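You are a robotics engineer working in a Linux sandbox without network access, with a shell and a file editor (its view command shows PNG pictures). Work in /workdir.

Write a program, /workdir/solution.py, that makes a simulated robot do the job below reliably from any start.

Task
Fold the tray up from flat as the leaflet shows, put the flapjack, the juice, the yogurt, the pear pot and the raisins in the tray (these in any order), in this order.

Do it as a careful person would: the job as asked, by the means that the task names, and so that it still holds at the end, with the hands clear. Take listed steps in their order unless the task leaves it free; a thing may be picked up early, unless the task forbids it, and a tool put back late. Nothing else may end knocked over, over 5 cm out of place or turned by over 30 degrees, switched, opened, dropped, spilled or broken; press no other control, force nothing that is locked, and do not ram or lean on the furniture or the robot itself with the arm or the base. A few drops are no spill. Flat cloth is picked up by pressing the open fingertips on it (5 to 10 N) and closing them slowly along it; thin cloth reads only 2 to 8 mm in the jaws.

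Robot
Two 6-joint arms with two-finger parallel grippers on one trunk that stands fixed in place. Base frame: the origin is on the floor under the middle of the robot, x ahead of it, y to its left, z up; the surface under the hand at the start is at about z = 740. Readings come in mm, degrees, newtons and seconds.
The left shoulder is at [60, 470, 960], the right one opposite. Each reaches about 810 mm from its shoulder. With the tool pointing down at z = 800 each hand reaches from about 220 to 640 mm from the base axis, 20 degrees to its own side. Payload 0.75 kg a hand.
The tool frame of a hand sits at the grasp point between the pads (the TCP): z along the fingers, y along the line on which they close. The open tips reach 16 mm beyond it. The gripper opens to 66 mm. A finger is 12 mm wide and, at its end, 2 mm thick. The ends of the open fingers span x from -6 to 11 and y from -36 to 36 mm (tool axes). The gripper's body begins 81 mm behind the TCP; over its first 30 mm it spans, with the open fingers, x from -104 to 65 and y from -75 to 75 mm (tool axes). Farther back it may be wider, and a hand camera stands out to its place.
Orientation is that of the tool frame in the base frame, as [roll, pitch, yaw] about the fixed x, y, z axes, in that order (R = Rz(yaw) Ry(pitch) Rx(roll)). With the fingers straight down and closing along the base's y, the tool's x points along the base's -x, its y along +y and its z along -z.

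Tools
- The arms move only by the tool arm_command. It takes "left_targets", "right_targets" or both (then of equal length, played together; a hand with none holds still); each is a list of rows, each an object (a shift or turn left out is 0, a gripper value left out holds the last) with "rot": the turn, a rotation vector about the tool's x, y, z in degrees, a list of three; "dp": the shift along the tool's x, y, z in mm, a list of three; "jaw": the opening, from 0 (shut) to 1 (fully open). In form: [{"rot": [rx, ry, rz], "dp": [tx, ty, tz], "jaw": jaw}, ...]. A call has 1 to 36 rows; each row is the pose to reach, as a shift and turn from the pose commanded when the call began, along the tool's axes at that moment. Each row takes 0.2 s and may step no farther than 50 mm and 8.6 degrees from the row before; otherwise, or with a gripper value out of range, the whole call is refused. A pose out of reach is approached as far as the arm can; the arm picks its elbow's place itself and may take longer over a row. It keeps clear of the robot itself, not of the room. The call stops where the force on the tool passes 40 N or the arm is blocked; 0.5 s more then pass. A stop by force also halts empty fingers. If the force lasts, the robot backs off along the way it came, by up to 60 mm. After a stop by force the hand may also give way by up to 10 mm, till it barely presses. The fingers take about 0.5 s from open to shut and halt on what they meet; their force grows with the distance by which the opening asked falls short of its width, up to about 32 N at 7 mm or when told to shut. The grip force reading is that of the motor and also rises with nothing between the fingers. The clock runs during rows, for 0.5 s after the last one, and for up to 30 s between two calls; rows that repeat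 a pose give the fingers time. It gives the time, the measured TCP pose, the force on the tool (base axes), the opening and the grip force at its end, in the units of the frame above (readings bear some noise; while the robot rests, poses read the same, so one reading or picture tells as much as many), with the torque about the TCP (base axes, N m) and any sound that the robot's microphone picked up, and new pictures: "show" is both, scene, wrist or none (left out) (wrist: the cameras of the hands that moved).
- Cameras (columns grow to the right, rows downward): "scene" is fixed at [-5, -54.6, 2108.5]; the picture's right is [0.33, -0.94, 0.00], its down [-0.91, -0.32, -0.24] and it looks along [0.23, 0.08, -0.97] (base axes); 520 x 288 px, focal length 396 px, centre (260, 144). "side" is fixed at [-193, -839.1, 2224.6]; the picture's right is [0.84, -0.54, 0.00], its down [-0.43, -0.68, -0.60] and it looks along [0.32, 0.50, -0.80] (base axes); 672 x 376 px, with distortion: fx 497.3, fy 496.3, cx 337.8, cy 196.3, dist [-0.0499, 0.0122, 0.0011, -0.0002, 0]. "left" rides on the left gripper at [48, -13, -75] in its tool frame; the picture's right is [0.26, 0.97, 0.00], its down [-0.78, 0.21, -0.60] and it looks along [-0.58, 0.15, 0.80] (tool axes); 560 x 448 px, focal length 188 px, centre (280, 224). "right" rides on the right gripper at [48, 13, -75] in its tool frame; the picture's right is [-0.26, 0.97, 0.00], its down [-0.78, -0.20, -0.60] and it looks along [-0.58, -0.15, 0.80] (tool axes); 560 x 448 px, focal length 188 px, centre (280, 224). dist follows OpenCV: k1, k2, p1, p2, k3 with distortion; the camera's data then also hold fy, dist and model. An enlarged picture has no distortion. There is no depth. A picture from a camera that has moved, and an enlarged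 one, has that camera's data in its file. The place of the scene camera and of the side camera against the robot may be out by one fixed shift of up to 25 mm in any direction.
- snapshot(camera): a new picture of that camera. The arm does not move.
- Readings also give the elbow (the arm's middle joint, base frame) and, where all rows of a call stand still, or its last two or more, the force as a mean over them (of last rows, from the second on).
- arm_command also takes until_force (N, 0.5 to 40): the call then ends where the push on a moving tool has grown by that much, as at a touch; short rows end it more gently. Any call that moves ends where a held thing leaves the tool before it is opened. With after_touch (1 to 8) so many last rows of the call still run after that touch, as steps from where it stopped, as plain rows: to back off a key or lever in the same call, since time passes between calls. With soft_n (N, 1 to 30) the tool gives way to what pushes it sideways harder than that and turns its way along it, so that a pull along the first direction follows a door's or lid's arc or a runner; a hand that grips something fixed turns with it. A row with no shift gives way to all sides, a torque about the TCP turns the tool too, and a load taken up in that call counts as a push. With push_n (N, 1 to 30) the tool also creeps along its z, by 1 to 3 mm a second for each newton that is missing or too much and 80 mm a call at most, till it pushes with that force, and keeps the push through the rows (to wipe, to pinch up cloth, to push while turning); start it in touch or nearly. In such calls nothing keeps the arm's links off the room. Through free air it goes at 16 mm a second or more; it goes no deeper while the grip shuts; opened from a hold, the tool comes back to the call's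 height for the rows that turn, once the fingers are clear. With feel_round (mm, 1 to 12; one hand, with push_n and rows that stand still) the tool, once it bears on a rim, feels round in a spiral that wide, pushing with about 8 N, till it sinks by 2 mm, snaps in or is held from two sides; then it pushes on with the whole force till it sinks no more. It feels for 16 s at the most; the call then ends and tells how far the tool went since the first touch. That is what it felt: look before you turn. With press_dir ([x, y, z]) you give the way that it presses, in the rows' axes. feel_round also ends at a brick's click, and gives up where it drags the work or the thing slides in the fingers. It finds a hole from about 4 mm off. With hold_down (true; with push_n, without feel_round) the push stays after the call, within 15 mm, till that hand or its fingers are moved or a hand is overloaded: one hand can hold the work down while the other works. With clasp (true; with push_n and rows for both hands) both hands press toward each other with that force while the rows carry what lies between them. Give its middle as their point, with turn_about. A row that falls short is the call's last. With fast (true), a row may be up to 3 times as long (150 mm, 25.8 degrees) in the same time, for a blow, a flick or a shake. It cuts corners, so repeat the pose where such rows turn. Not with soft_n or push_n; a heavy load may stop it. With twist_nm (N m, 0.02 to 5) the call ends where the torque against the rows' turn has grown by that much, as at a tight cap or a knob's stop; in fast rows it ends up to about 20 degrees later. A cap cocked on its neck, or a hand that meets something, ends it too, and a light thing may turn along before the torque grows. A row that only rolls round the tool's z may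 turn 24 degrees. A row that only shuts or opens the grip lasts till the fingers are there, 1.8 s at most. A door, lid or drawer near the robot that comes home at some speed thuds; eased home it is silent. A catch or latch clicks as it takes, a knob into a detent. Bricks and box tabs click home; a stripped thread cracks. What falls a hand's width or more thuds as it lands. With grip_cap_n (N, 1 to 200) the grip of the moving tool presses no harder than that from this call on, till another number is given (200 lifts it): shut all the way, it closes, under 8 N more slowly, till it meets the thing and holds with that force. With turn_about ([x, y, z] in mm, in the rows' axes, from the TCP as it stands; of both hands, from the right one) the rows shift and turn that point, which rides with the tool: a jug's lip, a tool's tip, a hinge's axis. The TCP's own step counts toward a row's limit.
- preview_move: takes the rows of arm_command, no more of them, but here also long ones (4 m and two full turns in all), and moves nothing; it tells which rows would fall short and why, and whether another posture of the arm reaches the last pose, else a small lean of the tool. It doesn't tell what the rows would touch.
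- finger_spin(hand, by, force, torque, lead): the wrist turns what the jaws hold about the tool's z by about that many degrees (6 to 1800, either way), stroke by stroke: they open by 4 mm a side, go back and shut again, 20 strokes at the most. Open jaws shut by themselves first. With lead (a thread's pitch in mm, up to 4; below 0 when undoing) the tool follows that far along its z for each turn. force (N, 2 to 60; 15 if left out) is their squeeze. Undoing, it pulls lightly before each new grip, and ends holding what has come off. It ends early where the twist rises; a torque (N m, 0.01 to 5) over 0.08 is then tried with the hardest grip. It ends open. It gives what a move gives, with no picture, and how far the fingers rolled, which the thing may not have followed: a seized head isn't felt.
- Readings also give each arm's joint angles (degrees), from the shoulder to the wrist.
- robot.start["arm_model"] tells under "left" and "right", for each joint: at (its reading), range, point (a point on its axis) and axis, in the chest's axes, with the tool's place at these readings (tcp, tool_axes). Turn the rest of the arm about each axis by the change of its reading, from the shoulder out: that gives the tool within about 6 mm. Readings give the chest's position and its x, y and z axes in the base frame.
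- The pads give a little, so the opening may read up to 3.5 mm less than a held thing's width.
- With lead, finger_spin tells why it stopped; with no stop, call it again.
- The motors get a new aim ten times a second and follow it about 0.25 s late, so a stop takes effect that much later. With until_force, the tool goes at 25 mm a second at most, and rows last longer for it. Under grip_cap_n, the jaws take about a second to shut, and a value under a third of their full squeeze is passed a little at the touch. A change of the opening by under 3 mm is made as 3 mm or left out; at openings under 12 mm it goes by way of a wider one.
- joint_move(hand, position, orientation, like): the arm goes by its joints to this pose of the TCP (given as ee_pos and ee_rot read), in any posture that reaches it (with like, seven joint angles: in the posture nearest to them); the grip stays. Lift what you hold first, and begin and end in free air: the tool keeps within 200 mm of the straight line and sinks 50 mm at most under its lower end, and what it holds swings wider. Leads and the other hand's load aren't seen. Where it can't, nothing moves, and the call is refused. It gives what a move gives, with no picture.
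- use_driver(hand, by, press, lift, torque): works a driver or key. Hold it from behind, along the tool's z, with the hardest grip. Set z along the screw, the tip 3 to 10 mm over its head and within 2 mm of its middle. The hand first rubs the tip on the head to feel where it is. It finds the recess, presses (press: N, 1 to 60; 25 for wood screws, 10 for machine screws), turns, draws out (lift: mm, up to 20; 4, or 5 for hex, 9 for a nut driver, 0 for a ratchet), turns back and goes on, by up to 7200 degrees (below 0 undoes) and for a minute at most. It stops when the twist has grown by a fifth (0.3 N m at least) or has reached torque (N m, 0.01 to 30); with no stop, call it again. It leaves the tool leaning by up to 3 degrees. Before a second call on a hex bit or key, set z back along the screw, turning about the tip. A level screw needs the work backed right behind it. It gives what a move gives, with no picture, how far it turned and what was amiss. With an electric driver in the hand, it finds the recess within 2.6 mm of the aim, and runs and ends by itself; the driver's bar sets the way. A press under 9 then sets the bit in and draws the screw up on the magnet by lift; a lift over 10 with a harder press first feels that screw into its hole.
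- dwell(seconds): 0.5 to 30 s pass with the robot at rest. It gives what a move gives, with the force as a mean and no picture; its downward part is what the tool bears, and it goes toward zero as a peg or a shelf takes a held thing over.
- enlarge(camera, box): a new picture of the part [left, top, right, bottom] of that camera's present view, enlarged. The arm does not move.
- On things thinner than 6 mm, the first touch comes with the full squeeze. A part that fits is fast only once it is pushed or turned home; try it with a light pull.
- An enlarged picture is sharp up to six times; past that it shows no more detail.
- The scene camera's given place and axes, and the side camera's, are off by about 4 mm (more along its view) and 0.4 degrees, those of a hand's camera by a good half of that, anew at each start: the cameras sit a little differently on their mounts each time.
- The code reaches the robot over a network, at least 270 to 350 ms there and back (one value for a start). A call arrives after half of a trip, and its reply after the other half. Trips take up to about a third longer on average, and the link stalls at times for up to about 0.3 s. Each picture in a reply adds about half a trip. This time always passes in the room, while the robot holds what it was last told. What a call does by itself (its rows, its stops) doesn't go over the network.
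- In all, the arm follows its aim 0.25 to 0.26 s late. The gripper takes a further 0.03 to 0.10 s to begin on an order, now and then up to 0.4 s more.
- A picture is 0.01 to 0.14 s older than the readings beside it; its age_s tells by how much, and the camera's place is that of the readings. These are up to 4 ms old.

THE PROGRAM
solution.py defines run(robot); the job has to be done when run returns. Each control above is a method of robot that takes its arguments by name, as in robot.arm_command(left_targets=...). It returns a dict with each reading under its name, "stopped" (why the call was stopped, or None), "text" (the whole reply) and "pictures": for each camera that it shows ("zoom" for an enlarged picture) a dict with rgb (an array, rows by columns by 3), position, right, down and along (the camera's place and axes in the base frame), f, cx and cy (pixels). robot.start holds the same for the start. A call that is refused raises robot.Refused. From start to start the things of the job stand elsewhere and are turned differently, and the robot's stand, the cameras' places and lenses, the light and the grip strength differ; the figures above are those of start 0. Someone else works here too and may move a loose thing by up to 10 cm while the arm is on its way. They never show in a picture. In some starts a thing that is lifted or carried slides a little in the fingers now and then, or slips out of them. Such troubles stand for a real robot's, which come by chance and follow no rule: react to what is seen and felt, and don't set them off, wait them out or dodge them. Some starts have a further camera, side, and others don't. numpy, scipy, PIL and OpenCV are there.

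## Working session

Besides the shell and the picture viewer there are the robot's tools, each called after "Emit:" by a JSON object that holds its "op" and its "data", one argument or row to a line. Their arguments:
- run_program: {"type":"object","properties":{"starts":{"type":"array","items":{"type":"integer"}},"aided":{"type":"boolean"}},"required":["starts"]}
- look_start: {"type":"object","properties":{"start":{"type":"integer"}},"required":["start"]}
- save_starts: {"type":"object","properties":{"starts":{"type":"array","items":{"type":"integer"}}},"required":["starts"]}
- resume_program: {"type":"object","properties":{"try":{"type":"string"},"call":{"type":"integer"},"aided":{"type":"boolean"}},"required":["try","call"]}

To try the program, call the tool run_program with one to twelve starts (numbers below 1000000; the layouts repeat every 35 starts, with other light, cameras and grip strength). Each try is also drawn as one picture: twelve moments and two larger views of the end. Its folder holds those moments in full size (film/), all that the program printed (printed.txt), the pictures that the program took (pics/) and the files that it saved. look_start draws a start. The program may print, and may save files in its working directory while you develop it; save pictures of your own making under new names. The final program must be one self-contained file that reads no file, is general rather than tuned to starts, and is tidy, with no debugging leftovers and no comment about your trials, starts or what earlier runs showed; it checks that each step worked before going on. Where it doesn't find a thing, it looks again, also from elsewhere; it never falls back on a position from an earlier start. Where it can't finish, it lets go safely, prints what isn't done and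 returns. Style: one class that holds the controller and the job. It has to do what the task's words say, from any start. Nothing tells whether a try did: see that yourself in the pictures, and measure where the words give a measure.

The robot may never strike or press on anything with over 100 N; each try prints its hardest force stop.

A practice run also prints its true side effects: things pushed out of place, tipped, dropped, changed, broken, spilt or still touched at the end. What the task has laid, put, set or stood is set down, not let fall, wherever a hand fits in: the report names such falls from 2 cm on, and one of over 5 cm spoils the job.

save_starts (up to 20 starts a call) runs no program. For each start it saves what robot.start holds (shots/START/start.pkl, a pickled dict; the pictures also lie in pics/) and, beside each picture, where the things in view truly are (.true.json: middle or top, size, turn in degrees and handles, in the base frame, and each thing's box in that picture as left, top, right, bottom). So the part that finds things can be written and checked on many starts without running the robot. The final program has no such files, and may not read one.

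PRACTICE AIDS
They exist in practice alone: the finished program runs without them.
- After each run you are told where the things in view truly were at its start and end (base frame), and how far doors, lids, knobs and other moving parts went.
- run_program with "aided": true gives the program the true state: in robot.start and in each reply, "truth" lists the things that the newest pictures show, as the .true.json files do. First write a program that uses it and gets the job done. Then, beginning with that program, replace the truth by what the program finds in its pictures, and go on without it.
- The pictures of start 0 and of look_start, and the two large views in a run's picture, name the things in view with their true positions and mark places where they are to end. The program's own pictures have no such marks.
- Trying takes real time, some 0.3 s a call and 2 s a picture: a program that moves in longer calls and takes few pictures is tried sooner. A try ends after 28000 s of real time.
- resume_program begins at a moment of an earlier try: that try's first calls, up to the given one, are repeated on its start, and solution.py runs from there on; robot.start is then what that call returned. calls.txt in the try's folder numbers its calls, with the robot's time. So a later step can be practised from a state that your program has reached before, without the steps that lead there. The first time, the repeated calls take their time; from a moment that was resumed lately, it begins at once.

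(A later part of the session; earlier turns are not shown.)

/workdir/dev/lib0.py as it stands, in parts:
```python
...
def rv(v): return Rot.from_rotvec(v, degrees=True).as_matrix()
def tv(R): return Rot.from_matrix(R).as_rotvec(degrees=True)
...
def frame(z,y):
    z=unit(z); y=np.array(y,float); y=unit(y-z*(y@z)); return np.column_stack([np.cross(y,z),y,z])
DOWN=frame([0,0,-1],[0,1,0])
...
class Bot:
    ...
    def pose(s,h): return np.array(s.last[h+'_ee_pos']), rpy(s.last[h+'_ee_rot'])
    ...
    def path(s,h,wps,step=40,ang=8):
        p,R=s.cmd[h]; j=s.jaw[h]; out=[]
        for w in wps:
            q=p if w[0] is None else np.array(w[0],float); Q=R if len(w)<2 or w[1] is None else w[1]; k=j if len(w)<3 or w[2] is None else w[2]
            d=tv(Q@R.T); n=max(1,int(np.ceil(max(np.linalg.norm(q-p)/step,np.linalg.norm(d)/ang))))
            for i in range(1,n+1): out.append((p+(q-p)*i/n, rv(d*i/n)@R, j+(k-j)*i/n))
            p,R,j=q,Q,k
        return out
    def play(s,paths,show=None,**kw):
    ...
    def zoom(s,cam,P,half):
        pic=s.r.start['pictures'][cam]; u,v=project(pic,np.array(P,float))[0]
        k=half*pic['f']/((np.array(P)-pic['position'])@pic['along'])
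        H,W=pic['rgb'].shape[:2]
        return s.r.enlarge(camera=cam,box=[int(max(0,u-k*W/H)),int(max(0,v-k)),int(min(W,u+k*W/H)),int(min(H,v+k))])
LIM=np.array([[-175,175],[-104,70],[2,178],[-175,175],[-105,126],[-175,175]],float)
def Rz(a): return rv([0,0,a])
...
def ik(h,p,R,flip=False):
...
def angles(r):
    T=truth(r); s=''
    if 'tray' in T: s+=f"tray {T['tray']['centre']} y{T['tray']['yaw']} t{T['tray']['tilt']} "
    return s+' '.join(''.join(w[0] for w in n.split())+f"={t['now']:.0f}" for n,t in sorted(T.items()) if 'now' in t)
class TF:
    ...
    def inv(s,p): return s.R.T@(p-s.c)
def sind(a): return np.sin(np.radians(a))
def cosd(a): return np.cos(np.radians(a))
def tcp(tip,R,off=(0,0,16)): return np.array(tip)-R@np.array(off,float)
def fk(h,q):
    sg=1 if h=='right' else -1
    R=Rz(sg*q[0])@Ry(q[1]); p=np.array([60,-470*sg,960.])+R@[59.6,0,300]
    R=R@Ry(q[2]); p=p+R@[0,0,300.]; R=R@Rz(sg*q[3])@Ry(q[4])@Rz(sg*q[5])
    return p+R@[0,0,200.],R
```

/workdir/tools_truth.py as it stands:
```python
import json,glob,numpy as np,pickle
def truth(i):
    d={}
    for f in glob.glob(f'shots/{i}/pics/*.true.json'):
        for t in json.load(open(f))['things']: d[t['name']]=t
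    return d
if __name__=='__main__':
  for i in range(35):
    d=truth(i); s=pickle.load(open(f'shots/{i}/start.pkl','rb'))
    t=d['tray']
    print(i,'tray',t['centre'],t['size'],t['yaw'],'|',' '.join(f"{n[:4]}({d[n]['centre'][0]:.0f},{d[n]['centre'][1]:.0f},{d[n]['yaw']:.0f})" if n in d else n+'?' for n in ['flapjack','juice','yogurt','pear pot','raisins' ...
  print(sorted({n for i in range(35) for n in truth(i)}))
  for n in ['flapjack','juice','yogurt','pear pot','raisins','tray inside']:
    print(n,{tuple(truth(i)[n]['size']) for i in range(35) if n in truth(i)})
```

```bash
cd /workdir && python3 - <<'E'
import json
from tools_truth import truth
t=truth(31)
for k,v in (t.items() if isinstance(t,dict) else enumerate(t)): print(k,v)
E
```

```text
tray {'name': 'tray', 'centre': [396.0, -55.0, 741.0], 'size': [226.0, 153.0, 3.0], 'yaw': -91.0, 'tilt': 0, 'foot_top_z': [740.0, 743.0], 'box': [125, 44, 298, 191]}
flapjack {'name': 'flapjack', 'centre': [475.0, -439.0, 751.0], 'size': [80.0, 36.0, 22.0], 'yaw': 65.0, 'tilt': 0, 'foot_top_z': [740.0, 762.0]}
tray inside {'name': 'tray inside', 'top': [400.0, -55.0, 743.0], 'size': [182.0, 126.0], 'yaw': -91.0}
juice {'name': 'juice', 'centre': [430.0, 334.0, 792.0], 'size': [48.0, 38.0, 105.0], 'yaw': 59.0, 'tilt': 0, 'foot_top_z': [740.0, 845.0], 'box': [396, 186, 461, 240]}
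yogurt {'name': 'yogurt', 'centre': [352.0, -473.0, 783.0], 'size': [42.0, 42.0, 86.0], 'yaw': -104.0, 'tilt': 0, 'foot_top_z': [740.0, 826.0]}
pear pot {'name': 'pear pot', 'centre': [301.0, -353.0, 764.0], 'size': [56.0, 56.0, 48.0], 'yaw': -169.0, 'tilt': 0, 'foot_top_z': [740.0, 788.0]}
raisins {'name': 'raisins', 'centre': [366.0, 260.0, 776.0], 'size': [52.0, 24.0, 72.0], 'yaw': 171.0, 'tilt': 0, 'foot_top_z': [740.0, 812.0], 'box': [383, 142, 440, 190]}
tray left outer wall {'name': 'tray left outer wall', 'centre': [399.0, 85.0, 741.0], 'moves': 'turns', 'axis': [1.0, -0.02, 0.0], 'pivot': [398.0, 58.0, 741.0], 'now': 0.0, 'shut_open': [90.0, 0.0], 'box': [274, 99, 331, 197]}
tray right inner wall {'name': 'tray right inner wall', 'centre': [392.0, -254.0, 741.0], 'handles': [[392.0, -273.0, 741.0]], 'moves': 'turns', 'axis': [-1.0, 0.02, 0.0], 'pivot': [392.0, -228.0, 741.0], 'now': 0.0, 'shut_open': [90.0, 0.0], 'box': [18, 18, 105, 153]}
tray left front ear {'name': 'tray left front ear', 'centre': [297.0, 91.0, 741.0], 'handles': [[302.0, 121.0, 741.0]], 'moves': 'turns', 'axis': [1.0, -0.02, 0.0], 'pivot': [294.0, 57.0, 741.0], 'now': 0.0, 'shut_open': [90.0, 0.0], 'box': [296, 54, 351, 109]}
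tray left wall top {'name': 'tray left wall top', 'centre': [399.0, 115.0, 741.0], 'moves': 'turns', 'axis': [1.0, -0.02, 0.0], 'pivot': [399.0, 111.0, 741.0], 'now': 0.0, 'shut_open': [90.0, 0.0], 'box': [300, 112, 333, 195]}
tray right wall top {'name': 'tray right wall top', 'centre': [392.0, -225.0, 741.0], 'moves': 'turns', 'axis': [-1.0, 0.02, 0.0], 'pivot': [393.0, -222.0, 741.0], 'now': 0.0, 'shut_open': [90.0, 0.0], 'box': [69, 31, 109, 154]}
tray front wall {'name': 'tray front wall', 'centre': [293.0, -53.0, 741.0], 'moves': 'turns', 'axis': [0.02, 1.0, 0.0], 'pivot': [319.0, -54.0, 741.0], 'now': 0.0, 'shut_open': [90.0, 0.0], 'box': [120, 0, 308, 98]}
tray left inner wall {'name': 'tray left inner wall', 'centre': [400.0, 144.0, 741.0], 'handles': [[400.0, 162.0, 741.0]], 'moves': 'turns', 'axis': [1.0, -0.02, 0.0], 'pivot': [399.0, 118.0, 741.0], 'now': 0.0, 'shut_open': [90.0, 0.0], 'box': [303, 113, 362, 199]}
tray right outer wall {'name': 'tray right outer wall', 'centre': [393.0, -195.0, 741.0], 'moves': 'turns', 'axis': [-1.0, 0.02, 0.0], 'pivot': [394.0, -169.0, 741.0], 'now': 0.0, 'shut_open': [90.0, 0.0], 'box': [74, 28, 145, 163]}
tray right front ear {'name': 'tray right front ear', 'centre': [291.0, -198.0, 741.0], 'handles': [[295.0, -228.0, 741.0]], 'moves': 'turns', 'axis': [-1.0, 0.02, 0.0], 'pivot': [290.0, -163.0, 741.0], 'now': 0.0, 'shut_open': [90.0, 0.0], 'box': [51, 0, 127, 42]}
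```

```bash
cd /workdir && cat dev/e6.py | head -60; python3 - <<'E'
import pickle,glob
d=pickle.load(open('runs/011_start31/fr.pkl','rb'))
print(d[0])
E
cat runs/011_start31/solution.py | tail -25
```

```text
def run(robot):
    b=Bot(robot); rng=np.random.default_rng(1); out=[]
    b.play({'left':b.path('left',[([330,200,1000],DOWN)]),'right':b.path('right',[([330,-200,1000],DOWN)])})
    for i in range(45):
        paths={}
        for h,sg in (('left',1),('right',-1)):
            if i%3==0:
                p=np.array([rng.uniform(280,450),sg*rng.uniform(150,250),rng.uniform(890,960)]); R=rv([rng.uniform(-20,20),rng.uniform(-20,20),0])@Rz(rng.uniform(-30,30))@DOWN
            else:
                p,R=fk(h,ik(h,*b.cmd[h])+rng.choice([-1,1],6)*rng.uniform(0.3,3.5,6))
            paths[h]=b.path(h,[(p,R)],step=20,ang=5)
        r=b.play(paths)
        out.append({h:dict(qs=[ik(h,p,R) for p,R,j in paths[h]],q=np.delete(r[h+'_joint angles'],2),pose=b.pose(h),F=r[h+'_ft_force'],M=r[h+'_wrist_torque'],short='out of reach' in r['text']) for h in paths})
    pickle.dump(out,open('fr.pkl','wb'))
{'left': {'qs': [array([45.09751603,  6.54107376, 96.6048903 , -3.02124527, 78.20438882,
       44.99056701]), array([45.19729782,  8.01910338, 98.10906005, -6.09273512, 76.59203868,
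       45.23186264]), array([45.29430026,  9.65898777, 99.52481821, -9.2235637 , 74.94774704,
       45.7327699 ]), array([ 45.38366536,  11.47075054, 100.83570237, -12.42340496,
        73.30054231,  46.50032102]), array([ 45.4607077 ,  13.4635709 , 102.02419123, -15.70157886,
        71.68177256,  47.53893172]), array([ 45.52089823,  15.6454211 , 103.07179584, -19.06588009,
        70.12507385,  48.84932867])], 'q': array([ 45.3,  14.6, 102.7, -18.6,  70.2,  48.1]), 'pose': (array([369. , 243.4, 908.4]), array([[-0.98863179,  0.05891068,  0.13833548],
       [ 0.0969362 ,  0.95304013,  0.28691093],
       [-0.11493715,  0.29705898, -0.94791635]])), 'F': [0.0, -0.6, 1.8], 'M': [0.06, 0.07, 0.07], 'short': False}, 'right': {'qs': [array([44.121498  , 10.07415647, 90.92916823, -1.03592307, 82.4220541 ,
       43.91172795]), array([43.34903777, 15.04875146, 86.41701611, -2.17159393, 85.35290145,
       42.89904093]), array([42.66383892, 20.1639608 , 81.43645388, -3.39309677, 88.5811924 ,
       41.91592892]), array([42.05058144, 25.46072755, 75.90540649, -4.69586062, 92.148032  ,
       40.91502437]), array([41.49666798, 31.00422644, 69.69525907, -6.08632394, 96.11439042,
       39.84272917]), array([ 40.99165969,  36.90393118,  62.58967125,  -7.58661724,
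       100.58099772,  38.62984421])], 'q': array([ 41. ,  36.2,  63.6,  -7.4, 100. ,  38.8]), 'pose': (array([ 418.8, -191.7,  929.6]), array([[-0.98321747, -0.06580068, -0.17015781],
       [-0.00858041,  0.94833791, -0.317146  ],
       [ 0.18223553, -0.31036346, -0.932987  ]])), 'F': [-5.2, -4.3, -1.2], 'M': [0.14, -0.08, 0.01], 'short': False}}
    def __call__(s,*p): return s.c+s.R@np.array(p,float)
    def v(s,*p): return s.R@np.array(p,float)
    def inv(s,p): return s.R.T@(p-s.c)
def sind(a): return np.sin(np.radians(a))
def cosd(a): return np.cos(np.radians(a))
def tcp(tip,R,off=(0,0,16)): return np.array(tip)-R@np.array(off,float)
def fk(h,q):
    sg=1 if h=='right' else -1
    R=Rz(sg*q[0])@Ry(q[1]); p=np.array([60,-470*sg,960.])+R@[59.6,0,300]
    R=R@Ry(q[2]); p=p+R@[0,0,300.]; R=R@Rz(sg*q[3])@Ry(q[4])@Rz(sg*q[5])
    return p+R@[0,0,200.],R
def run(robot):
    b=Bot(robot); rng=np.random.default_rng(1); out=[]
    b.play({'left':b.path('left',[([330,200,1000],DOWN)]),'right':b.path('right',[([330,-200,1000],DOWN)])})
    for i in range(45):
        paths={}
        for h,sg in (('left',1),('right',-1)):
            if i%3==0:
                p=np.array([rng.uniform(280,450),sg*rng.uniform(150,250),rng.uniform(890,960)]); R=rv([rng.uniform(-20,20),rng.uniform(-20,20),0])@Rz(rng.uniform(-30,30))@DOWN
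            else:
                p,R=fk(h,ik(h,*b.cmd[h])+rng.choice([-1,1],6)*rng.uniform(0.3,3.5,6))
            paths[h]=b.path(h,[(p,R)],step=20,ang=5)
        r=b.play(paths)
        out.append({h:dict(qs=[ik(h,p,R) for p,R,j in paths[h]],q=np.delete(r[h+'_joint angles'],2),pose=b.pose(h),F=r[h+'_ft_force'],M=r[h+'_wrist_torque'],short='out of reach' in r['text']) for h in paths})
    pickle.dump(out,open('fr.pkl','wb'))
```

```bash
cd /workdir && cat > dev/t5.py <<'E'
exec(open('dev/lib0.py').read())
np.set_printoptions(precision=2)
def jac(h,q):
    p,R=fk(h,q); J=np.zeros((6,6))
    for i in range(6):
        d=np.zeros(6); d[i]=0.01; p2,R2=fk(h,q+d)
        J[:3,i]=(p2-p)/1000/np.radians(0.01); J[3:,i]=tv(R2@R.T)/0.01
    return J
for st in (31,4):
    d=pickle.load(open(f'runs/011_start{st}/fr.pkl','rb'))
    for h in ('left','right'):
        D=[];T=[]
        for e in d:
            e=e[h]
            if e['short']: continue
            q=ik(h,*e['pose']); D.append(np.radians(q-e['qs'][-1])); T.append(jac(h,q).T@np.r_[e['F'],e['M']])
        D=np.array(D);T=np.array(T)
        out=[]
        for j in range(6):
            A=np.c_[D[:,j],np.ones(len(D))]; x,*_=np.linalg.lstsq(A,T[:,j],rcond=None)
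            out.append((x[0],x[1],np.std(A@x-T[:,j]),np.std(T[:,j])))
        print(st,h); print(np.array(out).T)
E
python3 dev/t5.py
```

```text
31 left
[[ 16.43  16.39 122.79   0.55  12.77   0.45]
 [  0.02   0.36  -0.21   0.01   0.02   0.  ]
 [  0.27   0.48   0.62   0.13   0.65   0.02]
 [  0.28   0.54   1.1    0.13   0.66   0.02]]
31 right
[[ 22.68  11.47 120.35   0.04  -9.86   0.4 ]
 [ -0.02   0.18   0.04   0.01  -0.08   0.  ]
 [  0.28   0.47   0.72   0.12   0.7    0.02]
 [  0.3    0.51   1.2    0.12   0.7    0.02]]
4 left
[[ 25.24  13.26 128.33   3.47   4.57   0.89]
 [ -0.02   0.27  -0.02  -0.02  -0.01   0.  ]
 [  0.25   0.47   0.59   0.12   0.71   0.03]
 [  0.27   0.53   1.16   0.12   0.71   0.03]]
4 right
[[  1.65   7.52 141.14  -3.18 -28.59   1.11]
 [  0.     0.25  -0.15   0.02  -0.08   0.  ]
 [  0.21   0.53   0.62   0.12   0.76   0.03]
 [  0.21   0.54   1.42   0.12   0.78   0.03]]
```

```bash
cd /workdir && cat > dev/lib2.py <<'E'
BAND=np.array([0.18,1.03,0.48,0.15,0.3,0.15]); SAG=np.array([0,0.4,0,0,0,0.])
CAL={31:{'right':[0.52,0.87,-1.27,-2.19,1.68,2.36],'left':[0.27,0.54,-1.13,-1.75,1.87,-1.23]},
     4:{'right':[-1.99,-0.6,0.45,4.73,0.25,2.78],'left':[1.58,-0.89,1.71,-1.86,-3.89,-4.34]}}
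def jac(h,q):
    p,R=fk(h,q); J=np.zeros((6,6))
    for i in range(6):
        d=np.zeros(6); d[i]=0.01; p2,R2=fk(h,q+d)
        J[:3,i]=(p2-p)/1000/np.radians(0.01); J[3:,i]=tv(R2@R.T)/0.01
    return J
def Rx(a): return rv([a,0,0])
class Bot3(Bot):
    def __init__(s,robot,st):
        super().__init__(robot); s.off={h:np.array(v) for h,v in CAL[st].items()}
        s.bias={h:SAG.copy() for h in s.off}; s.dir={h:np.zeros(6) for h in s.off}
        s.aim={h:s.true(h) for h in s.off}; s.known={}
    def q(s,h): return ik(h,*s.pose(h))
    def true(s,h): return fk(h,s.q(h)+s.off[h])
    def home(s,h,p,R):
        p,R=fk(h,ik(h,p,R)-s.off[h])
        s.last=s.r.joint_move(hand=h,position=list(map(float,p)),orientation=Rot.from_matrix(R).as_euler('xyz',degrees=True).tolist(),like=np.insert(ik(h,p,R),2,0).tolist())
        s.cmd[h]=(p,R); s.aim[h]=s.true(h); s.dir[h]=np.zeros(6)
    def line(s,h,wps,step=30,ang=6):
        keep=s.cmd[h]; s.cmd[h]=s.aim[h]; out=s.path(h,wps,step,ang); s.cmd[h]=keep; return out
    def run(s,paths,show=None,free=False,**kw):
        cmds={}
        for h,v in paths.items():
            q=ik(h,*s.aim[h])-s.off[h] if not free else s.q(h); d=s.dir[h]; rows=[]
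            for p,R,j in v:
                n=ik(h,p,R)
                if n is None or np.any(n-s.off[h]<LIM[:,0]+1.5) or np.any(n-s.off[h]>LIM[:,1]-1.5): raise RuntimeError(f'unreachable {h} {p} {n}')
                n=n-s.off[h]; dq=n-q
                d=np.clip(d+dq/0.12,-1,1); q=n
                rows.append((*fk(h,n+BAND*d-s.bias[h]),j))
            s.dir[h]=d; s.aim[h]=v[-1][:2]; cmds[h]=rows
        s.play(cmds,show,**kw)
        if s.last['stopped']:
            print(s.last['text'][:400])
            for h in paths: s.cmd[h]=s.pose(h); s.aim[h]=s.true(h); s.dir[h]=np.zeros(6)
        elif free:
            for h in paths: s.bias[h]+=0.5*(s.q(h)-(ik(h,*s.aim[h])-s.off[h]))
        return s.last
    def mv(s,h,*wps,step=30,ang=6,**kw): return s.run({h:s.line(h,wps,step,ang)},**kw)
    def look(s,cams=('side',)):
        out=None
        for c in cams:
            r=s.r.snapshot(camera=c); s.known.update({t['name']:t for t in r['truth']})
        return {'truth':list(s.known.values())}
    def st(s,h,tag,T,off=(0,0,16),cams=None):
        s.known={}; r=s.look([h] if cams is None else cams)
        p,R=s.true(h); a,A=s.aim[h]; o=np.array(off,float)
        print('##',tag,h[0],'tip',T.inv(p+R@o),'err',T.R.T@(p+R@o-a-A@o),T.R.T@tv(R@A.T),'F',T.R.T@s.last[h+'_ft_force'],'M',np.round(100*T.R.T@s.last[h+'_wrist_torque']),'w',s.last[h+'_grip_width'],s.last[h+'_finger_force'],'\n      ',angles(r))
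        return r
def run(robot):
    global B
    B=Bot3(robot,START)
    try: exp(B,robot)
    finally: pickle.dump(B.log,open('log.pkl','wb'))
E
cat > dev/e9.py <<'E'
START=31
def exp(b,robot):
    T=TF(robot.start); h='right'
    R0=frame([0,0,-1],T.v(0,1,0))
    print(ik(h,T(174,100,50),R0),ik(h,T(174,100,50),R0@Rz(180)))
    if abs(ik(h,T(174,100,50),R0)[5])>110: R0=R0@Rz(180)
    off=(2.5,0,16)
    b.home('left',[300,430,1000],DOWN); b.home(h,T(174,100,200),R0)
    b.mv(h,(tcp(T(175,101,60),R0,off),R0,46/66),free=True)
    b.mv(h,(tcp(T(175,101,20),R0,off),),step=10,free=True)
    b.mv(h,(tcp(T(175,101,8),R0,off),),step=4,free=True); b.st(h,'above',T,off)
    b.mv(h,(tcp(T(175,101,-1.5),R0,off),),step=3); b.st(h,'down',T,off)
    b.mv(h,(tcp(T(175,99,-1.5),R0,off),None,38/66),(None,None,0),(None,None,0)); b.st(h,'shut',T,off)
    p0,Q0=b.aim[h]; piv=T(175,76.5,1.4)
    def rot(a):
        D=rv(T.v(a,0,0)); return piv+D@(p0-piv)+[0,0,2],D@Q0
    for a in (5,10,20,30,40,50):
        b.mv(h,rot(a),ang=3); b.st(h,'rot%d'%a,T,off,cams=[h,'side'])
    b.zoom('side',T(100,80,30),150)
    b.mv(h,(None,None,46/66),(None,None,46/66)); b.st(h,'open',T,off,cams=[h,'side'])
    b.mv(h,(b.aim[h][0]-60*b.aim[h][1][:,2],)); b.st(h,'back',T,off,cams=[h,'side'])
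    robot.dwell(seconds=5); b.st(h,'later',T,off,cams=[h,'side'])
    b.zoom('side',T(100,80,30),150)
E
cat > mk.sh <<'E'
#!/bin/bash
cd /workdir; cat dev/lib0.py dev/lib2.py dev/$1.py > solution.py; python3 -c "import ast;ast.parse(open('solution.py').read())"
E
chmod +x mk.sh; ./mk.sh e9
```

```text
(no output)
```

Emit:
{"op": "run_program", "data": {
  "starts": [31],
  "aided": true
}}

```text
start 31: the program ran to its end; ended at 45 s after 39 calls; force stops 0; side effects: none; picture: runs/016_start31/film.png
truly, at the start (base frame, mm): tray middle [396.0, -55.0, 741.0], turned -91.0 degrees; flapjack middle [475.0, -439.0, 751.0], turned 65.0 degrees; tray inside top [400.0, -55.0, 743.0], turned -91.0 degrees; juice middle [430.0, 334.0, 792.0], turned 59.0 degrees; yogurt middle [352.0, -473.0, 783.0], turned -104.0 degrees; pear pot middle [301.0, -353.0, 764.0], turned -169.0 degrees; raisins middle [366.0, 260.0, 776.0], turned 171.0 degrees; tray left outer wall middle [399.0, 85.0, 741.0], turned to 0.0 degrees (shut 90.0, open 0.0); tray right inner wall middle [392.0, -254.0, 741.0], turned to 0.0 degrees (shut 90.0, open 0.0); tray left front ear middle [297.0, 91.0, 741.0], turned to 0.0 degrees (shut 90.0, open 0.0); tray left wall top middle [399.0, 115.0, 741.0], turned to 0.0 degrees (shut 90.0, open 0.0); tray right wall top middle [392.0, -225.0, 741.0], turned to 0.0 degrees (shut 90.0, open 0.0); tray front wall middle [293.0, -53.0, 741.0], turned to 0.0 degrees (shut 90.0, open 0.0); tray left inner wall middle [400.0, 144.0, 741.0], turned to 0.0 degrees (shut 90.0, open 0.0); tray right outer wall middle [393.0, -195.0, 741.0], turned to 0.0 degrees (shut 90.0, open 0.0); tray right front ear middle [291.0, -198.0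, 741.0], turned to 0.0 degrees (shut 90.0, open 0.0)
truly, at the end (base frame, mm): tray middle [372.0, -71.0, 742.0], turned -79.0 degrees; flapjack middle [475.0, -439.0, 751.0], turned 65.0 degrees; tray inside top [376.0, -71.0, 743.0], turned -79.0 degrees; juice middle [430.0, 334.0, 792.0], turned 59.0 degrees; yogurt middle [352.0, -473.0, 783.0], turned -104.0 degrees; pear pot middle [301.0, -353.0, 764.0], turned -169.0 degrees; raisins middle [366.0, 260.0, 776.0], turned 171.0 degrees; tray right wall top middle [404.0, -238.0, 742.0], turned to 0.3 degrees (shut 90.0, open 0.0); tray right outer wall middle [398.0, -209.0, 742.0], turned to -0.0 degrees (shut 90.0, open 0.0); tray right inner wall middle [409.0, -267.0, 742.0], turned to 1.0 degrees (shut 90.0, open 0.0); tray right back ear middle [499.0, -195.0, 742.0], turned to 0.2 degrees (shut 90.0, open 0.0); tray right front ear middle [299.0, -232.0, 742.0], turned to 0.0 degrees (shut 90.0, open 0.0); tray back wall middle [474.0, -52.0, 742.0], turned to 0.9 degrees (shut 90.0, open 0.0); tray front wall middle [271.0, -90.0, 742.0], turned to 1.2 degrees (shut 90.0, open 0.0); tray left outer wall middle [347.0, 66.0, 742.0], turned to 0.3 degrees (shut 90.0, open 0.0); tray left back ear middle [446.0, 89.0, 742.0], turned to 0.6 degrees (shut 90.0, open 0.0)
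truly, parts that move: tray left outer wall turns from 90 (shut) to 0 (open) degrees: 0 at the start, 0 to 0.3 on the way, 0.3 at the end; tray right inner wall turns from 90 (shut) to 0 (open) degrees: 0 at the start, 0 to 1 on the way, 1 at the end; tray left front ear turns from 90 (shut) to 0 (open) degrees: 0 at the start, 0 to 0.3 on the way, 0.3 at the end; tray left wall top turns from 90 (shut) to 0 (open) degrees: 0 at the start, 0 to 0 on the way, 0 at the end; tray right wall top turns from 90 (shut) to 0 (open) degrees: 0 at the start, 0 to 0.3 on the way, 0.3 at the end; tray front wall turns from 90 (shut) to 0 (open) degrees: 0 at the start, 0 to 1.2 on the way, 1.2 at the end; tray left inner wall turns from 90 (shut) to 0 (open) degrees: 0 at the start, 0 to 0 on the way, 0 at the end; tray right outer wall turns from 90 (shut) to 0 (open) degrees: 0 at the start, 0 to 0 on the way, -0 at the end
97.7   0.5] err [-0.1 -1.4 -1.9] [-0.3 -0.2 -0.1] F [-3.5  6.  -1.4] M [-27.  -6.  -8.] w 34.1 33.0 
       tray [361.0, -75.0, 742.0] y-79.0 t0 bw=4 fw=0 lbe=0 low=-0 lwt=0 rbe=-0 rfe=0 riw=0 row=0 rwt=0
## rot10 r tip [175.5  97.7   2.2] err [ 0.5 -1.5 -2.2] [-0.5  0.  -0.1] F [-4.2  4.8 -1.4] M [-33.  -3.  -9.] w 34.1 32.5 
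       tray [361.0, -76.0, 742.0] y-79.0 t0 bw=9 fw=0 lbe=0 low=-0 lwt=0 rbe=-0 rfe=0 riw=0 row=0 rwt=0
   !! stopped in row 4 (right hand): the held thing left the tool; the commanded pose is now the measured one
t: 22.0
left_ee_pos: [300.7, 425.1, 991.8]
left_ee_rot: [-178.5, -0.5, -178.3]
left_ft_force: [0.5, 0.1, -0.3]
left_wrist_torque: [0.02, -0.02, -0.01]
left_grip_width: 66.0
left_finger_force: 0.0
left_joint angles: [9.3, -19.9, 0.0, 123.6, 1.6, 76.5, 10.6]
left_elbow: [13.7, 477.0, 1262.0]
right_ee_pos: [482.5, -230.4, 762.3]
right_ee_rot: [-160.2, 1.4, -90.4]
right_ft_force: [-0.6, -0.7, -0.2]
ri
## rot20 r tip [176.   97.2   5.4] err [-0. -0.  0.] [0. 0. 0.] F [ 0.7 -0.6 -0.2] M [-6. -4. -4.] w 0.0 24.5 
       tray [372.0, -71.0, 742.0] y-79.0 t0 bw=1 fw=1 lbe=1 low=0 lwt=0 rbe=0 rfe=0 riw=1 row=-0 rwt=0
## rot30 r tip [171.7 100.7  20.4] err [-3.3  3.2  8.2] [0.5 0.7 0.1] F [-3.4  3.8 -3.4] M [ -2. -12. -11.] w 0.0 25.1 
       tray [372.0, -71.0, 742.0] y-79.0 t0 bw=1 fw=1 lbe=1 low=0 lwt=0 rbe=0 rfe=0 riw=1 row=-0 rwt=0
## rot40 r tip [170.7  99.   24.3] err [-4.3  3.4  8.7] [0.8 1.  0. ] F [0.4 0.7 1.3] M [-7. 12.  5.] w 0.0 25.4 
       tray [372.0, -71.0, 742.0] y-79.0 t0 bw=1 fw=1 lbe=1 low=0 lwt=0 rbe=0 rfe=0 riw=1 row=-0 rwt=0
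## rot50 r tip [171.4  96.7  28.5] err [-3.6  3.5  9.8] [ 0.7  0.8 -0.1] F [-0.9  1.1  1.8] M [-11.   6.   3.] w 0.0 24.7 
       tray [372.0, -71.0, 742.0] y-79.0 t0 bw=1 fw=1 lbe=1 low=0 lwt=0 rbe=0 rfe=0 riw=1 row=-0 rwt=0
## open r tip [170.   96.8  28.7] err [-5.   3.6  9.9] [1.1 0.9 0.4] F [-0.2  1.1  1.1] M [ 0. -2. -6.] w 46.1 0.1 
       tray [372.0, -71.0, 742.0] y-79.0 t0 bw=1 fw=1 lbe=1 low=0 lwt=0 rbe=0 rfe=0 riw=1 row=-0 rwt=0
## back r tip [171.2  52.1  64.7] err [-3.8  4.9  7.4] [0.9 0.8 0.3] F [-2.2  2.  -2.2] M [-11.   5.   7.] w 46.1 0.0 
       tray [372.0, -71.0, 742.0] y-79.0 t0 bw=1 fw=1 lbe=1 lfe=0 low=0 lwt=0 rbe=0 rfe=0 riw=1 row=-0 rwt=0
## later r tip [171.2  52.1  64.7] err [-3.8  4.9  7.4] [0.9 0.8 0.3] F [-2.2  2.  -2.2] M [-11.   5.   7.] w 46.1 0.0 
       tray [372.0, -71.0, 742.0] y-79.0 t0 bw=1 fw=1 lbe=1 lfe=0 low=0 lwt=0 rbe=0 rfe=0 riw=1 row=-0 rwt=0
```

```bash
cd /workdir && head -12 runs/016_start31/printed.txt; ls runs/016_start31/pics | grep png | tr '\n' ' '; cd runs/016_start31/pics; python3 ../../../dev/mont.py 2 1400 $(ls *right.png | sed -n '2,5p'); ls v 2>/dev/null; cat ../../../dev/mont.py
```

```text
[ 28.9  40.6  81.5   0.   58.  119.9] [ 28.9  40.6  81.5   0.   58.  -60.1]
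## above r tip [175.2 101.1   5.4] err [ 0.2  0.1 -2.6] [-0.2 -0.2  0. ] F [ 2.2 -4.5  2.5] M [-13.  -8.  -4.] w 46.1 0.0 
       tray [396.0, -55.0, 741.0] y-91.0 t0 bw=0 fw=0 lbe=0 rbe=0 rfe=0 riw=0 row=0 rwt=0
## down r tip [175.2 101.5  -1.3] err [0.2 0.5 0.2] [-0.2 -0.2  0.1] F [ 2.7 -4.8  3.1] M [-9. -3. -3.] w 46.0 0.0 
       tray [396.0, -55.0, 741.0] y-91.0 t0 bw=0 fw=0 lbe=0 rbe=0 rfe=0 riw=0 row=0 rwt=0
## shut r tip [174.3  99.6  -1. ] err [-0.7  0.6  0.5] [ 0.2 -0.  -0.1] F [-1.6  4.6 -0.5] M [12. -3.  0.] w 34.1 33.1 
       tray [364.0, -74.0, 742.0] y-79.0 t0 bw=-0 fw=0 lbe=0 rbe=-0 rfe=0 riw=0 row=0 rwt=0
## rot5 r tip [174.9  97.7   0.5] err [-0.1 -1.4 -1.9] [-0.3 -0.2 -0.1] F [-3.5  6.  -1.4] M [-27.  -6.  -8.] w 34.1 33.0 
       tray [361.0, -75.0, 742.0] y-79.0 t0 bw=4 fw=0 lbe=0 low=-0 lwt=0 rbe=-0 rfe=0 riw=0 row=0 rwt=0
## rot10 r tip [175.5  97.7   2.2] err [ 0.5 -1.5 -2.2] [-0.5  0.  -0.1] F [-4.2  4.8 -1.4] M [-33.  -3.  -9.] w 34.1 32.5 
       tray [361.0, -76.0, 742.0] y-79.0 t0 bw=9 fw=0 lbe=0 low=-0 lwt=0 rbe=-0 rfe=0 riw=0 row=0 rwt=0
   !! stopped in row 4 (right hand): the held thing left the tool; the commanded pose is now the measured one
000_left.png 000_right.png 000_scene.png 000_side.png 007_right.png 010_right.png 012_right.png 014_right.png 015_side.png 018_right.png 019_side.png 021_right.png 022_side.png 025_right.png 026_side.png 028_right.png 029_side.png 032_right.png 033_side.png 034_zoom.png 036_right.png 037_side.png 040_right.png 041_side.png 044_right.png 045_side.png 046_zoom.png import sys,glob
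from PIL import Image, ImageDraw
def mont(fs,out,cols=2,w=780):
    ims=[]
    for f in fs:
        m=Image.open(f).convert('RGB'); m=m.resize((w,int(m.height*w/m.width)),Image.LANCZOS)
        ImageDraw.Draw(m).text((4,4),f.split('/')[-1],fill=(255,255,0)); ims.append(m)
    rows=[ims[i:i+cols] for i in range(0,len(ims),cols)]
    W=Image.new('RGB',(w*cols,sum(max(m.height for m in r) for r in rows))); y=0
    for r in rows:
        for i,m in enumerate(r): W.paste(m,(i*w,y))
        y+=max(m.height for m in r)
    W.save(out)
if __name__=='__main__':
    cols=int(sys.argv[1]); w=int(sys.argv[2]); mont(sys.argv[3:],'/workdir/v/m.png',cols,w)
```

```bash
cd /workdir/runs/016_start31/pics; python3 ../../../dev/mont.py 2 700 010_right.png 012_right.png 018_right.png 019_side.png
```

```text
(no output)
```

View /workdir/v/m.png

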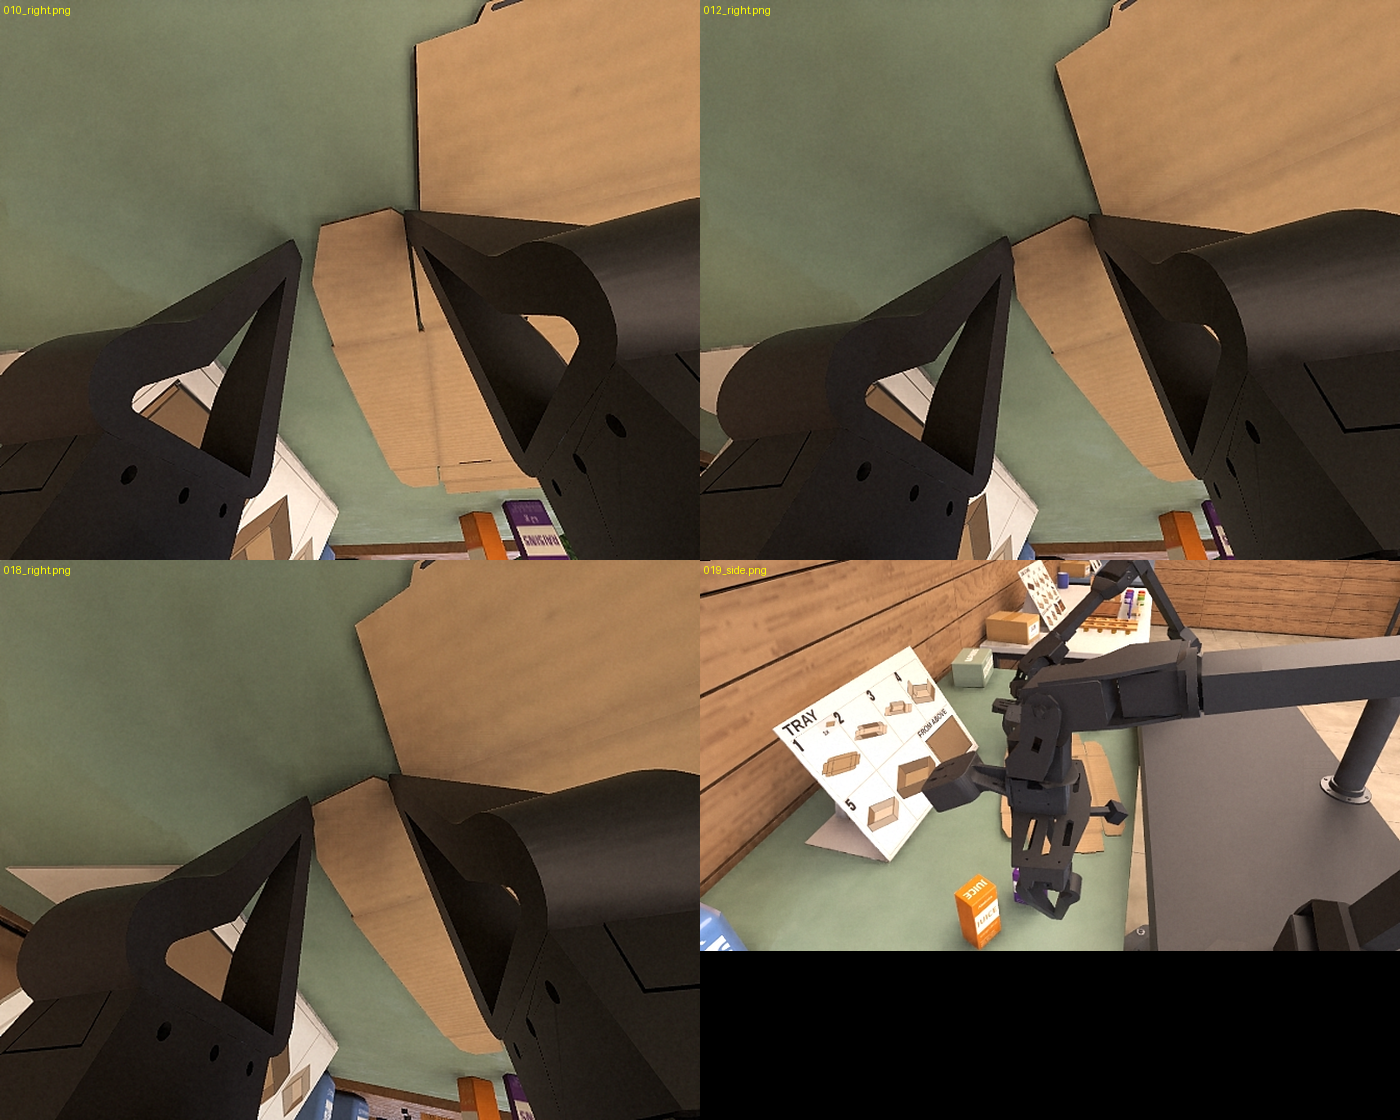

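```bash
cd /workdir && cat > dev/e10.py <<'E'
START=31
def Ry_(a): return rv([0,a,0])
def exp(b,robot):
    T=TF(robot.start); h='right'
    R0=frame([0,0,-1],T.v(-sind(6),-cosd(6),0))
    RL=frame(T.v(sind(25),0,-cosd(25)),T.v(0,1,0))
    off=(2.5,0,16)
    b.home('left',T(-40,60,200),RL); b.home(h,T(174,100,200),R0)
    b.run({'left':b.line('left',[(tcp(T(-20,70,15),RL),RL,1)]),h:b.line(h,[(tcp(T(176.5,101,40),R0,off),R0,46/66)])},free=True)
    b.mv('left',(tcp(T(-20,70,-6),RL),),step=5); b.st('left','hold',T)
    T=TF(robot.snapshot(camera='right'))
    b.mv(h,(tcp(T(176.5,101,20),R0,off),),step=10,free=True)
    b.mv(h,(tcp(T(176.5,101,8),R0,off),),step=4,free=True)
    b.mv(h,(tcp(T(176.5,101,-2),R0,off),),step=3); b.st(h,'down',T,off)
    b.mv(h,(tcp(T(176.5,97,-2),R0,off),None,36/66),(None,None,0),(None,None,0)); b.st(h,'shut',T,off)
    p0,Q0=b.aim[h]; piv=T(110,100,1.4)
    def rot(a):
        D=rv(T.v(0,-a,0)); E=rv(T.v(0,-a*0.3,0)); tip=p0+Q0@[0,0,14.]
        return piv+D@(tip-piv)+[0,0,1]-E@Q0@[0,0,14.],E@Q0
    for a in (10,25,45):
        b.mv(h,rot(a),ang=3,step=6); b.st(h,'rot%d'%a,T,off)
    b.mv(h,(None,None,56/66),(None,None,56/66)); b.st(h,'open',T,off)
    b.mv(h,(b.aim[h][0]+[0,0,60],)); b.st(h,'up',T,off)
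    # push with shut fingers, jaws along Y: flank of the fingers
    RP=frame(T.v(-sind(30),0,-cosd(30)),T.v(0,-1,0))
    def at(r,a,R=RP): return tcp(T(110+r*cosd(a)+6*sind(a),100,1.4+r*sind(a)-4*cosd(a)),R,(2.5,0,16)),R,0
    b.mv(h,(tcp(T(205,100,90),RP),RP,0),(tcp(T(205,100,12),RP),),free=True); b.st(h,'ready',T,off)
    last=12
    for a in (45,70,90,110,130,150):
        RP2=frame(T.v(-sind(30),0,-cosd(30)),T.v(0,-1,0))
        pts=[at(58,k) for k in np.linspace(last,a,8)]
        b.mv(h,*pts,step=15); b.st(h,'push%d'%a,T,off)
        back=max(12,a-60)
        b.mv(h,*[at(58,k) for k in np.linspace(a,back,8)],step=15); b.st(h,'rel',T,off); last=back
    robot.dwell(seconds=10); b.st(h,'later',T,off)
E
./mk.sh e10
```

```text
(no output)
```

Emit:
{"op": "run_program", "data": {
  "starts": [31],
  "aided": true
}}

```text
start 31: the program ran to its end; ended at 79 s after 50 calls; force stops 0; side effects: togo is still touched; togo back is still touched; togo right back ear is still touched; picture: runs/017_start31/film.png
truly, at the start (base frame, mm): tray middle [396.0, -55.0, 741.0], turned -91.0 degrees; flapjack middle [475.0, -439.0, 751.0], turned 65.0 degrees; tray inside top [400.0, -55.0, 743.0], turned -91.0 degrees; juice middle [430.0, 334.0, 792.0], turned 59.0 degrees; yogurt middle [352.0, -473.0, 783.0], turned -104.0 degrees; pear pot middle [301.0, -353.0, 764.0], turned -169.0 degrees; raisins middle [366.0, 260.0, 776.0], turned 171.0 degrees; tray left outer wall middle [399.0, 85.0, 741.0], turned to 0.0 degrees (shut 90.0, open 0.0); tray right inner wall middle [392.0, -254.0, 741.0], turned to 0.0 degrees (shut 90.0, open 0.0); tray left front ear middle [297.0, 91.0, 741.0], turned to 0.0 degrees (shut 90.0, open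 0.0); tray left wall top middle [399.0, 115.0, 741.0], turned to 0.0 degrees (shut 90.0, open 0.0); tray right wall top middle [392.0, -225.0, 741.0], turned to 0.0 degrees (shut 90.0, open 0.0); tray front wall middle [293.0, -53.0, 741.0], turned to 0.0 degrees (shut 90.0, open 0.0); tray left inner wall middle [400.0, 144.0, 741.0], turned to 0.0 degrees (shut 90.0, open 0.0); tray right outer wall middle [393.0, -195.0, 741.0], turned to 0.0 degrees (shut 90.0, open 0.0); tray right front ear middle [291.0, -198.0, 741.0], turned to 0.0 degrees (shut 90.0, open 0.0)
truly, at the end (base frame, mm): tray middle [406.0, -66.0, 741.0], turned -89.0 degrees; flapjack middle [475.0, -439.0, 751.0], turned 65.0 degrees; tray inside top [410.0, -66.0, 743.0], turned -89.0 degrees; juice middle [430.0, 334.0, 792.0], turned 59.0 degrees; yogurt middle [352.0, -473.0, 783.0], turned -104.0 degrees; pear pot middle [301.0, -353.0, 764.0], turned -169.0 degrees; raisins middle [366.0, 260.0, 776.0], turned 171.0 degrees; tray right back ear middle [509.0, -176.0, 776.0], turned to 88.0 degrees (shut 90.0, open 0.0); tray back wall middle [509.0, -65.0, 741.0], turned to -0.0 degrees (shut 90.0, open 0.0); tray right outer wall middle [408.0, -206.0, 742.0], turned to 0.0 degrees (shut 90.0, open 0.0); tray left back ear middle [506.0, 79.0, 742.0], turned to 0.0 degrees (shut 90.0, open 0.0); tray right wall top middle [408.0, -236.0, 742.0], turned to -0.0 degrees (shut 90.0, open 0.0); tray left outer wall middle [404.0, 74.0, 742.0], turned to 0.0 degrees (shut 90.0, open 0.0); tray right inner wall middle [409.0, -265.0, 742.0], turned to -0.0 degrees (shut 90.0, open 0.0); tray left wall top middle [404.0, 104.0, 742.0], turned to -0.0 degrees (shut 90.0, open 0.0); tray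 front wall middle [303.0, -68.0, 742.0], turned to 0.0 degrees (shut 90.0, open 0.0)
truly, parts that move: tray left outer wall turns from 90 (shut) to 0 (open) degrees: 0 at the start, 0 to 0 on the way, 0 at the end; tray right inner wall turns from 90 (shut) to 0 (open) degrees: 0 at the start, 0 to 0 on the way, -0 at the end; tray left front ear turns from 90 (shut) to 0 (open) degrees: 0 at the start, 0 to 0 on the way, 0 at the end; tray left wall top turns from 90 (shut) to 0 (open) degrees: 0 at the start, 0 to 0 on the way, -0 at the end; tray right wall top turns from 90 (shut) to 0 (open) degrees: 0 at the start, 0 to 0 on the way, -0 at the end; tray front wall turns from 90 (shut) to 0 (open) degrees: 0 at the start, 0 to 0 on the way, 0 at the end; tray left inner wall turns from 90 (shut) to 0 (open) degrees: 0 at the start, 0 to 0 on the way, 0 at the end; tray right outer wall turns from 90 (shut) to 0 (open) degrees: 0 at the start, 0 to 0 on the way, 0 at the end
y-89.0 t0 bw=-0 fw=0 lbe=0 low=0 lwt=-0 rbe=18 riw=-0 row=0 rwt=-0
## push70 r tip [136.9 103.7  56.2] err [1.4 3.7 1.7] [ 0.5  0.1 -0.4] F [ 0.2  1.2 -2.1] M [11. -2. -5.] w 0.0 25.7 
       tray [406.0, -66.0, 741.0] y-89.0 t0 bw=0 fw=0 lbe=0 low=0 lwt=-0 rbe=71 riw=-0 row=0 rwt=-0
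## rel r tip [180.7 105.9   7.9] err [12.8  5.9 -1.7] [ 0.2 -0.5 -1. ] F [9.4 1.8 5.6] M [-11.  -3.  14.] w 0.0 25.6 
       tray [406.0, -66.0, 741.0] y-89.0 t0 bw=-0 fw=0 lbe=0 low=0 lwt=-0 rbe=17 riw=-0 row=0 rwt=-0
## push90 r tip [115.5  98.2  59.5] err [-0.5 -1.8  0.1] [ 0.1  0.2 -0.1] F [ 3.1 -4.8  1. ] M [ 3.  1. -5.] w 0.0 25.7 
       tray [406.0, -66.0, 741.0] y-89.0 t0 bw=0 fw=0 lbe=0 low=0 lwt=-0 rbe=90 riw=-0 row=0 rwt=-0
## rel r tip [163.3  99.2  26.6] err [ 0.  -0.8 -0.4] [-0.2  0.1 -0.1] F [0.1 1.3 1.6] M [-10.   1.   9.] w 0.0 25.5 
       tray [406.0, -66.0, 741.0] y-89.0 t0 bw=-0 fw=0 lbe=0 low=0 lwt=-0 rbe=45 riw=-0 row=0 rwt=-0
## push110 r tip [ 95.  100.9  55.9] err [-0.8  0.9 -1.4] [ 0.   0.1 -0.2] F [ 2.3 -4.2  2. ] M [-14.   1.   7.] w 0.0 25.9 
       tray [406.0, -66.0, 741.0] y-89.0 t0 bw=-0 fw=0 lbe=0 low=0 lwt=-0 rbe=109 riw=-0 row=0 rwt=-0
## rel r tip [151.  100.3  42. ] err [-0.9  0.3 -1.2] [-0.1  0.  -0.1] F [0.7 0.3 1.5] M [-3.  2.  5.] w 0.0 25.3 
       tray [406.0, -66.0, 741.0] y-89.0 t0 bw=-0 fw=0 lbe=0 low=0 lwt=-0 rbe=57 riw=-0 row=0 rwt=-0
## push130 r tip [ 78.  100.3  48. ] err [ 0.7  0.3 -0.4] [0.2 0.  0. ] F [ 3.5 -4.3  1.6] M [-11.  -4.  12.] w 0.0 25.4 
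       tray [406.0, -66.0, 741.0] y-89.0 t0 bw=-0 fw=0 lbe=0 low=0 lwt=-0 rbe=127 riw=-0 row=0 rwt=-0
## rel r tip [134.5  98.4  50.5] err [-1.  -1.6 -4. ] [-0.3 -0.3  0. ] F [-2.3  5.6 -2. ] M [-15.  -0.  10.] w 0.0 26.0 
       tray [406.0, -66.0, 741.0] y-89.0 t0 bw=-0 fw=0 lbe=0 low=0 lwt=-0 rbe=72 riw=-0 row=0 rwt=-0
## push150 r tip [ 62.  101.   32.9] err [-0.8  1.  -1. ] [ 0.  -0.2 -0.1] F [ 2.5 -4.5  2.4] M [-10.  -3.  10.] w 0.0 26.2 
       tray [406.0, -66.0, 741.0] y-89.0 t0 bw=-0 fw=0 lbe=0 low=0 lwt=-0 rbe=148 riw=-0 row=0 rwt=-0
## rel r tip [117.2  98.2  54.6] err [ 1.2 -1.8 -4.8] [-0.7 -0.1  0. ] F [-2.   4.6 -2.4] M [12. -8. -7.] w 0.0 26.4 
       tray [406.0, -66.0, 741.0] y-89.0 t0 bw=-0 fw=0 lbe=0 low=0 lwt=-0 rbe=88 riw=-0 row=0 rwt=-0
## later r tip [117.2  98.2  54.6] err [ 1.2 -1.8 -4.8] [-0.7 -0.1  0. ] F [-2.   4.6 -2.4] M [12. -8. -7.] w 0.0 26.4 
       tray [406.0, -66.0, 741.0] y-89.0 t0 bw=-0 fw=0 lbe=0 low=0 lwt=-0 rbe=88 riw=-0 row=0 rwt=-0
```

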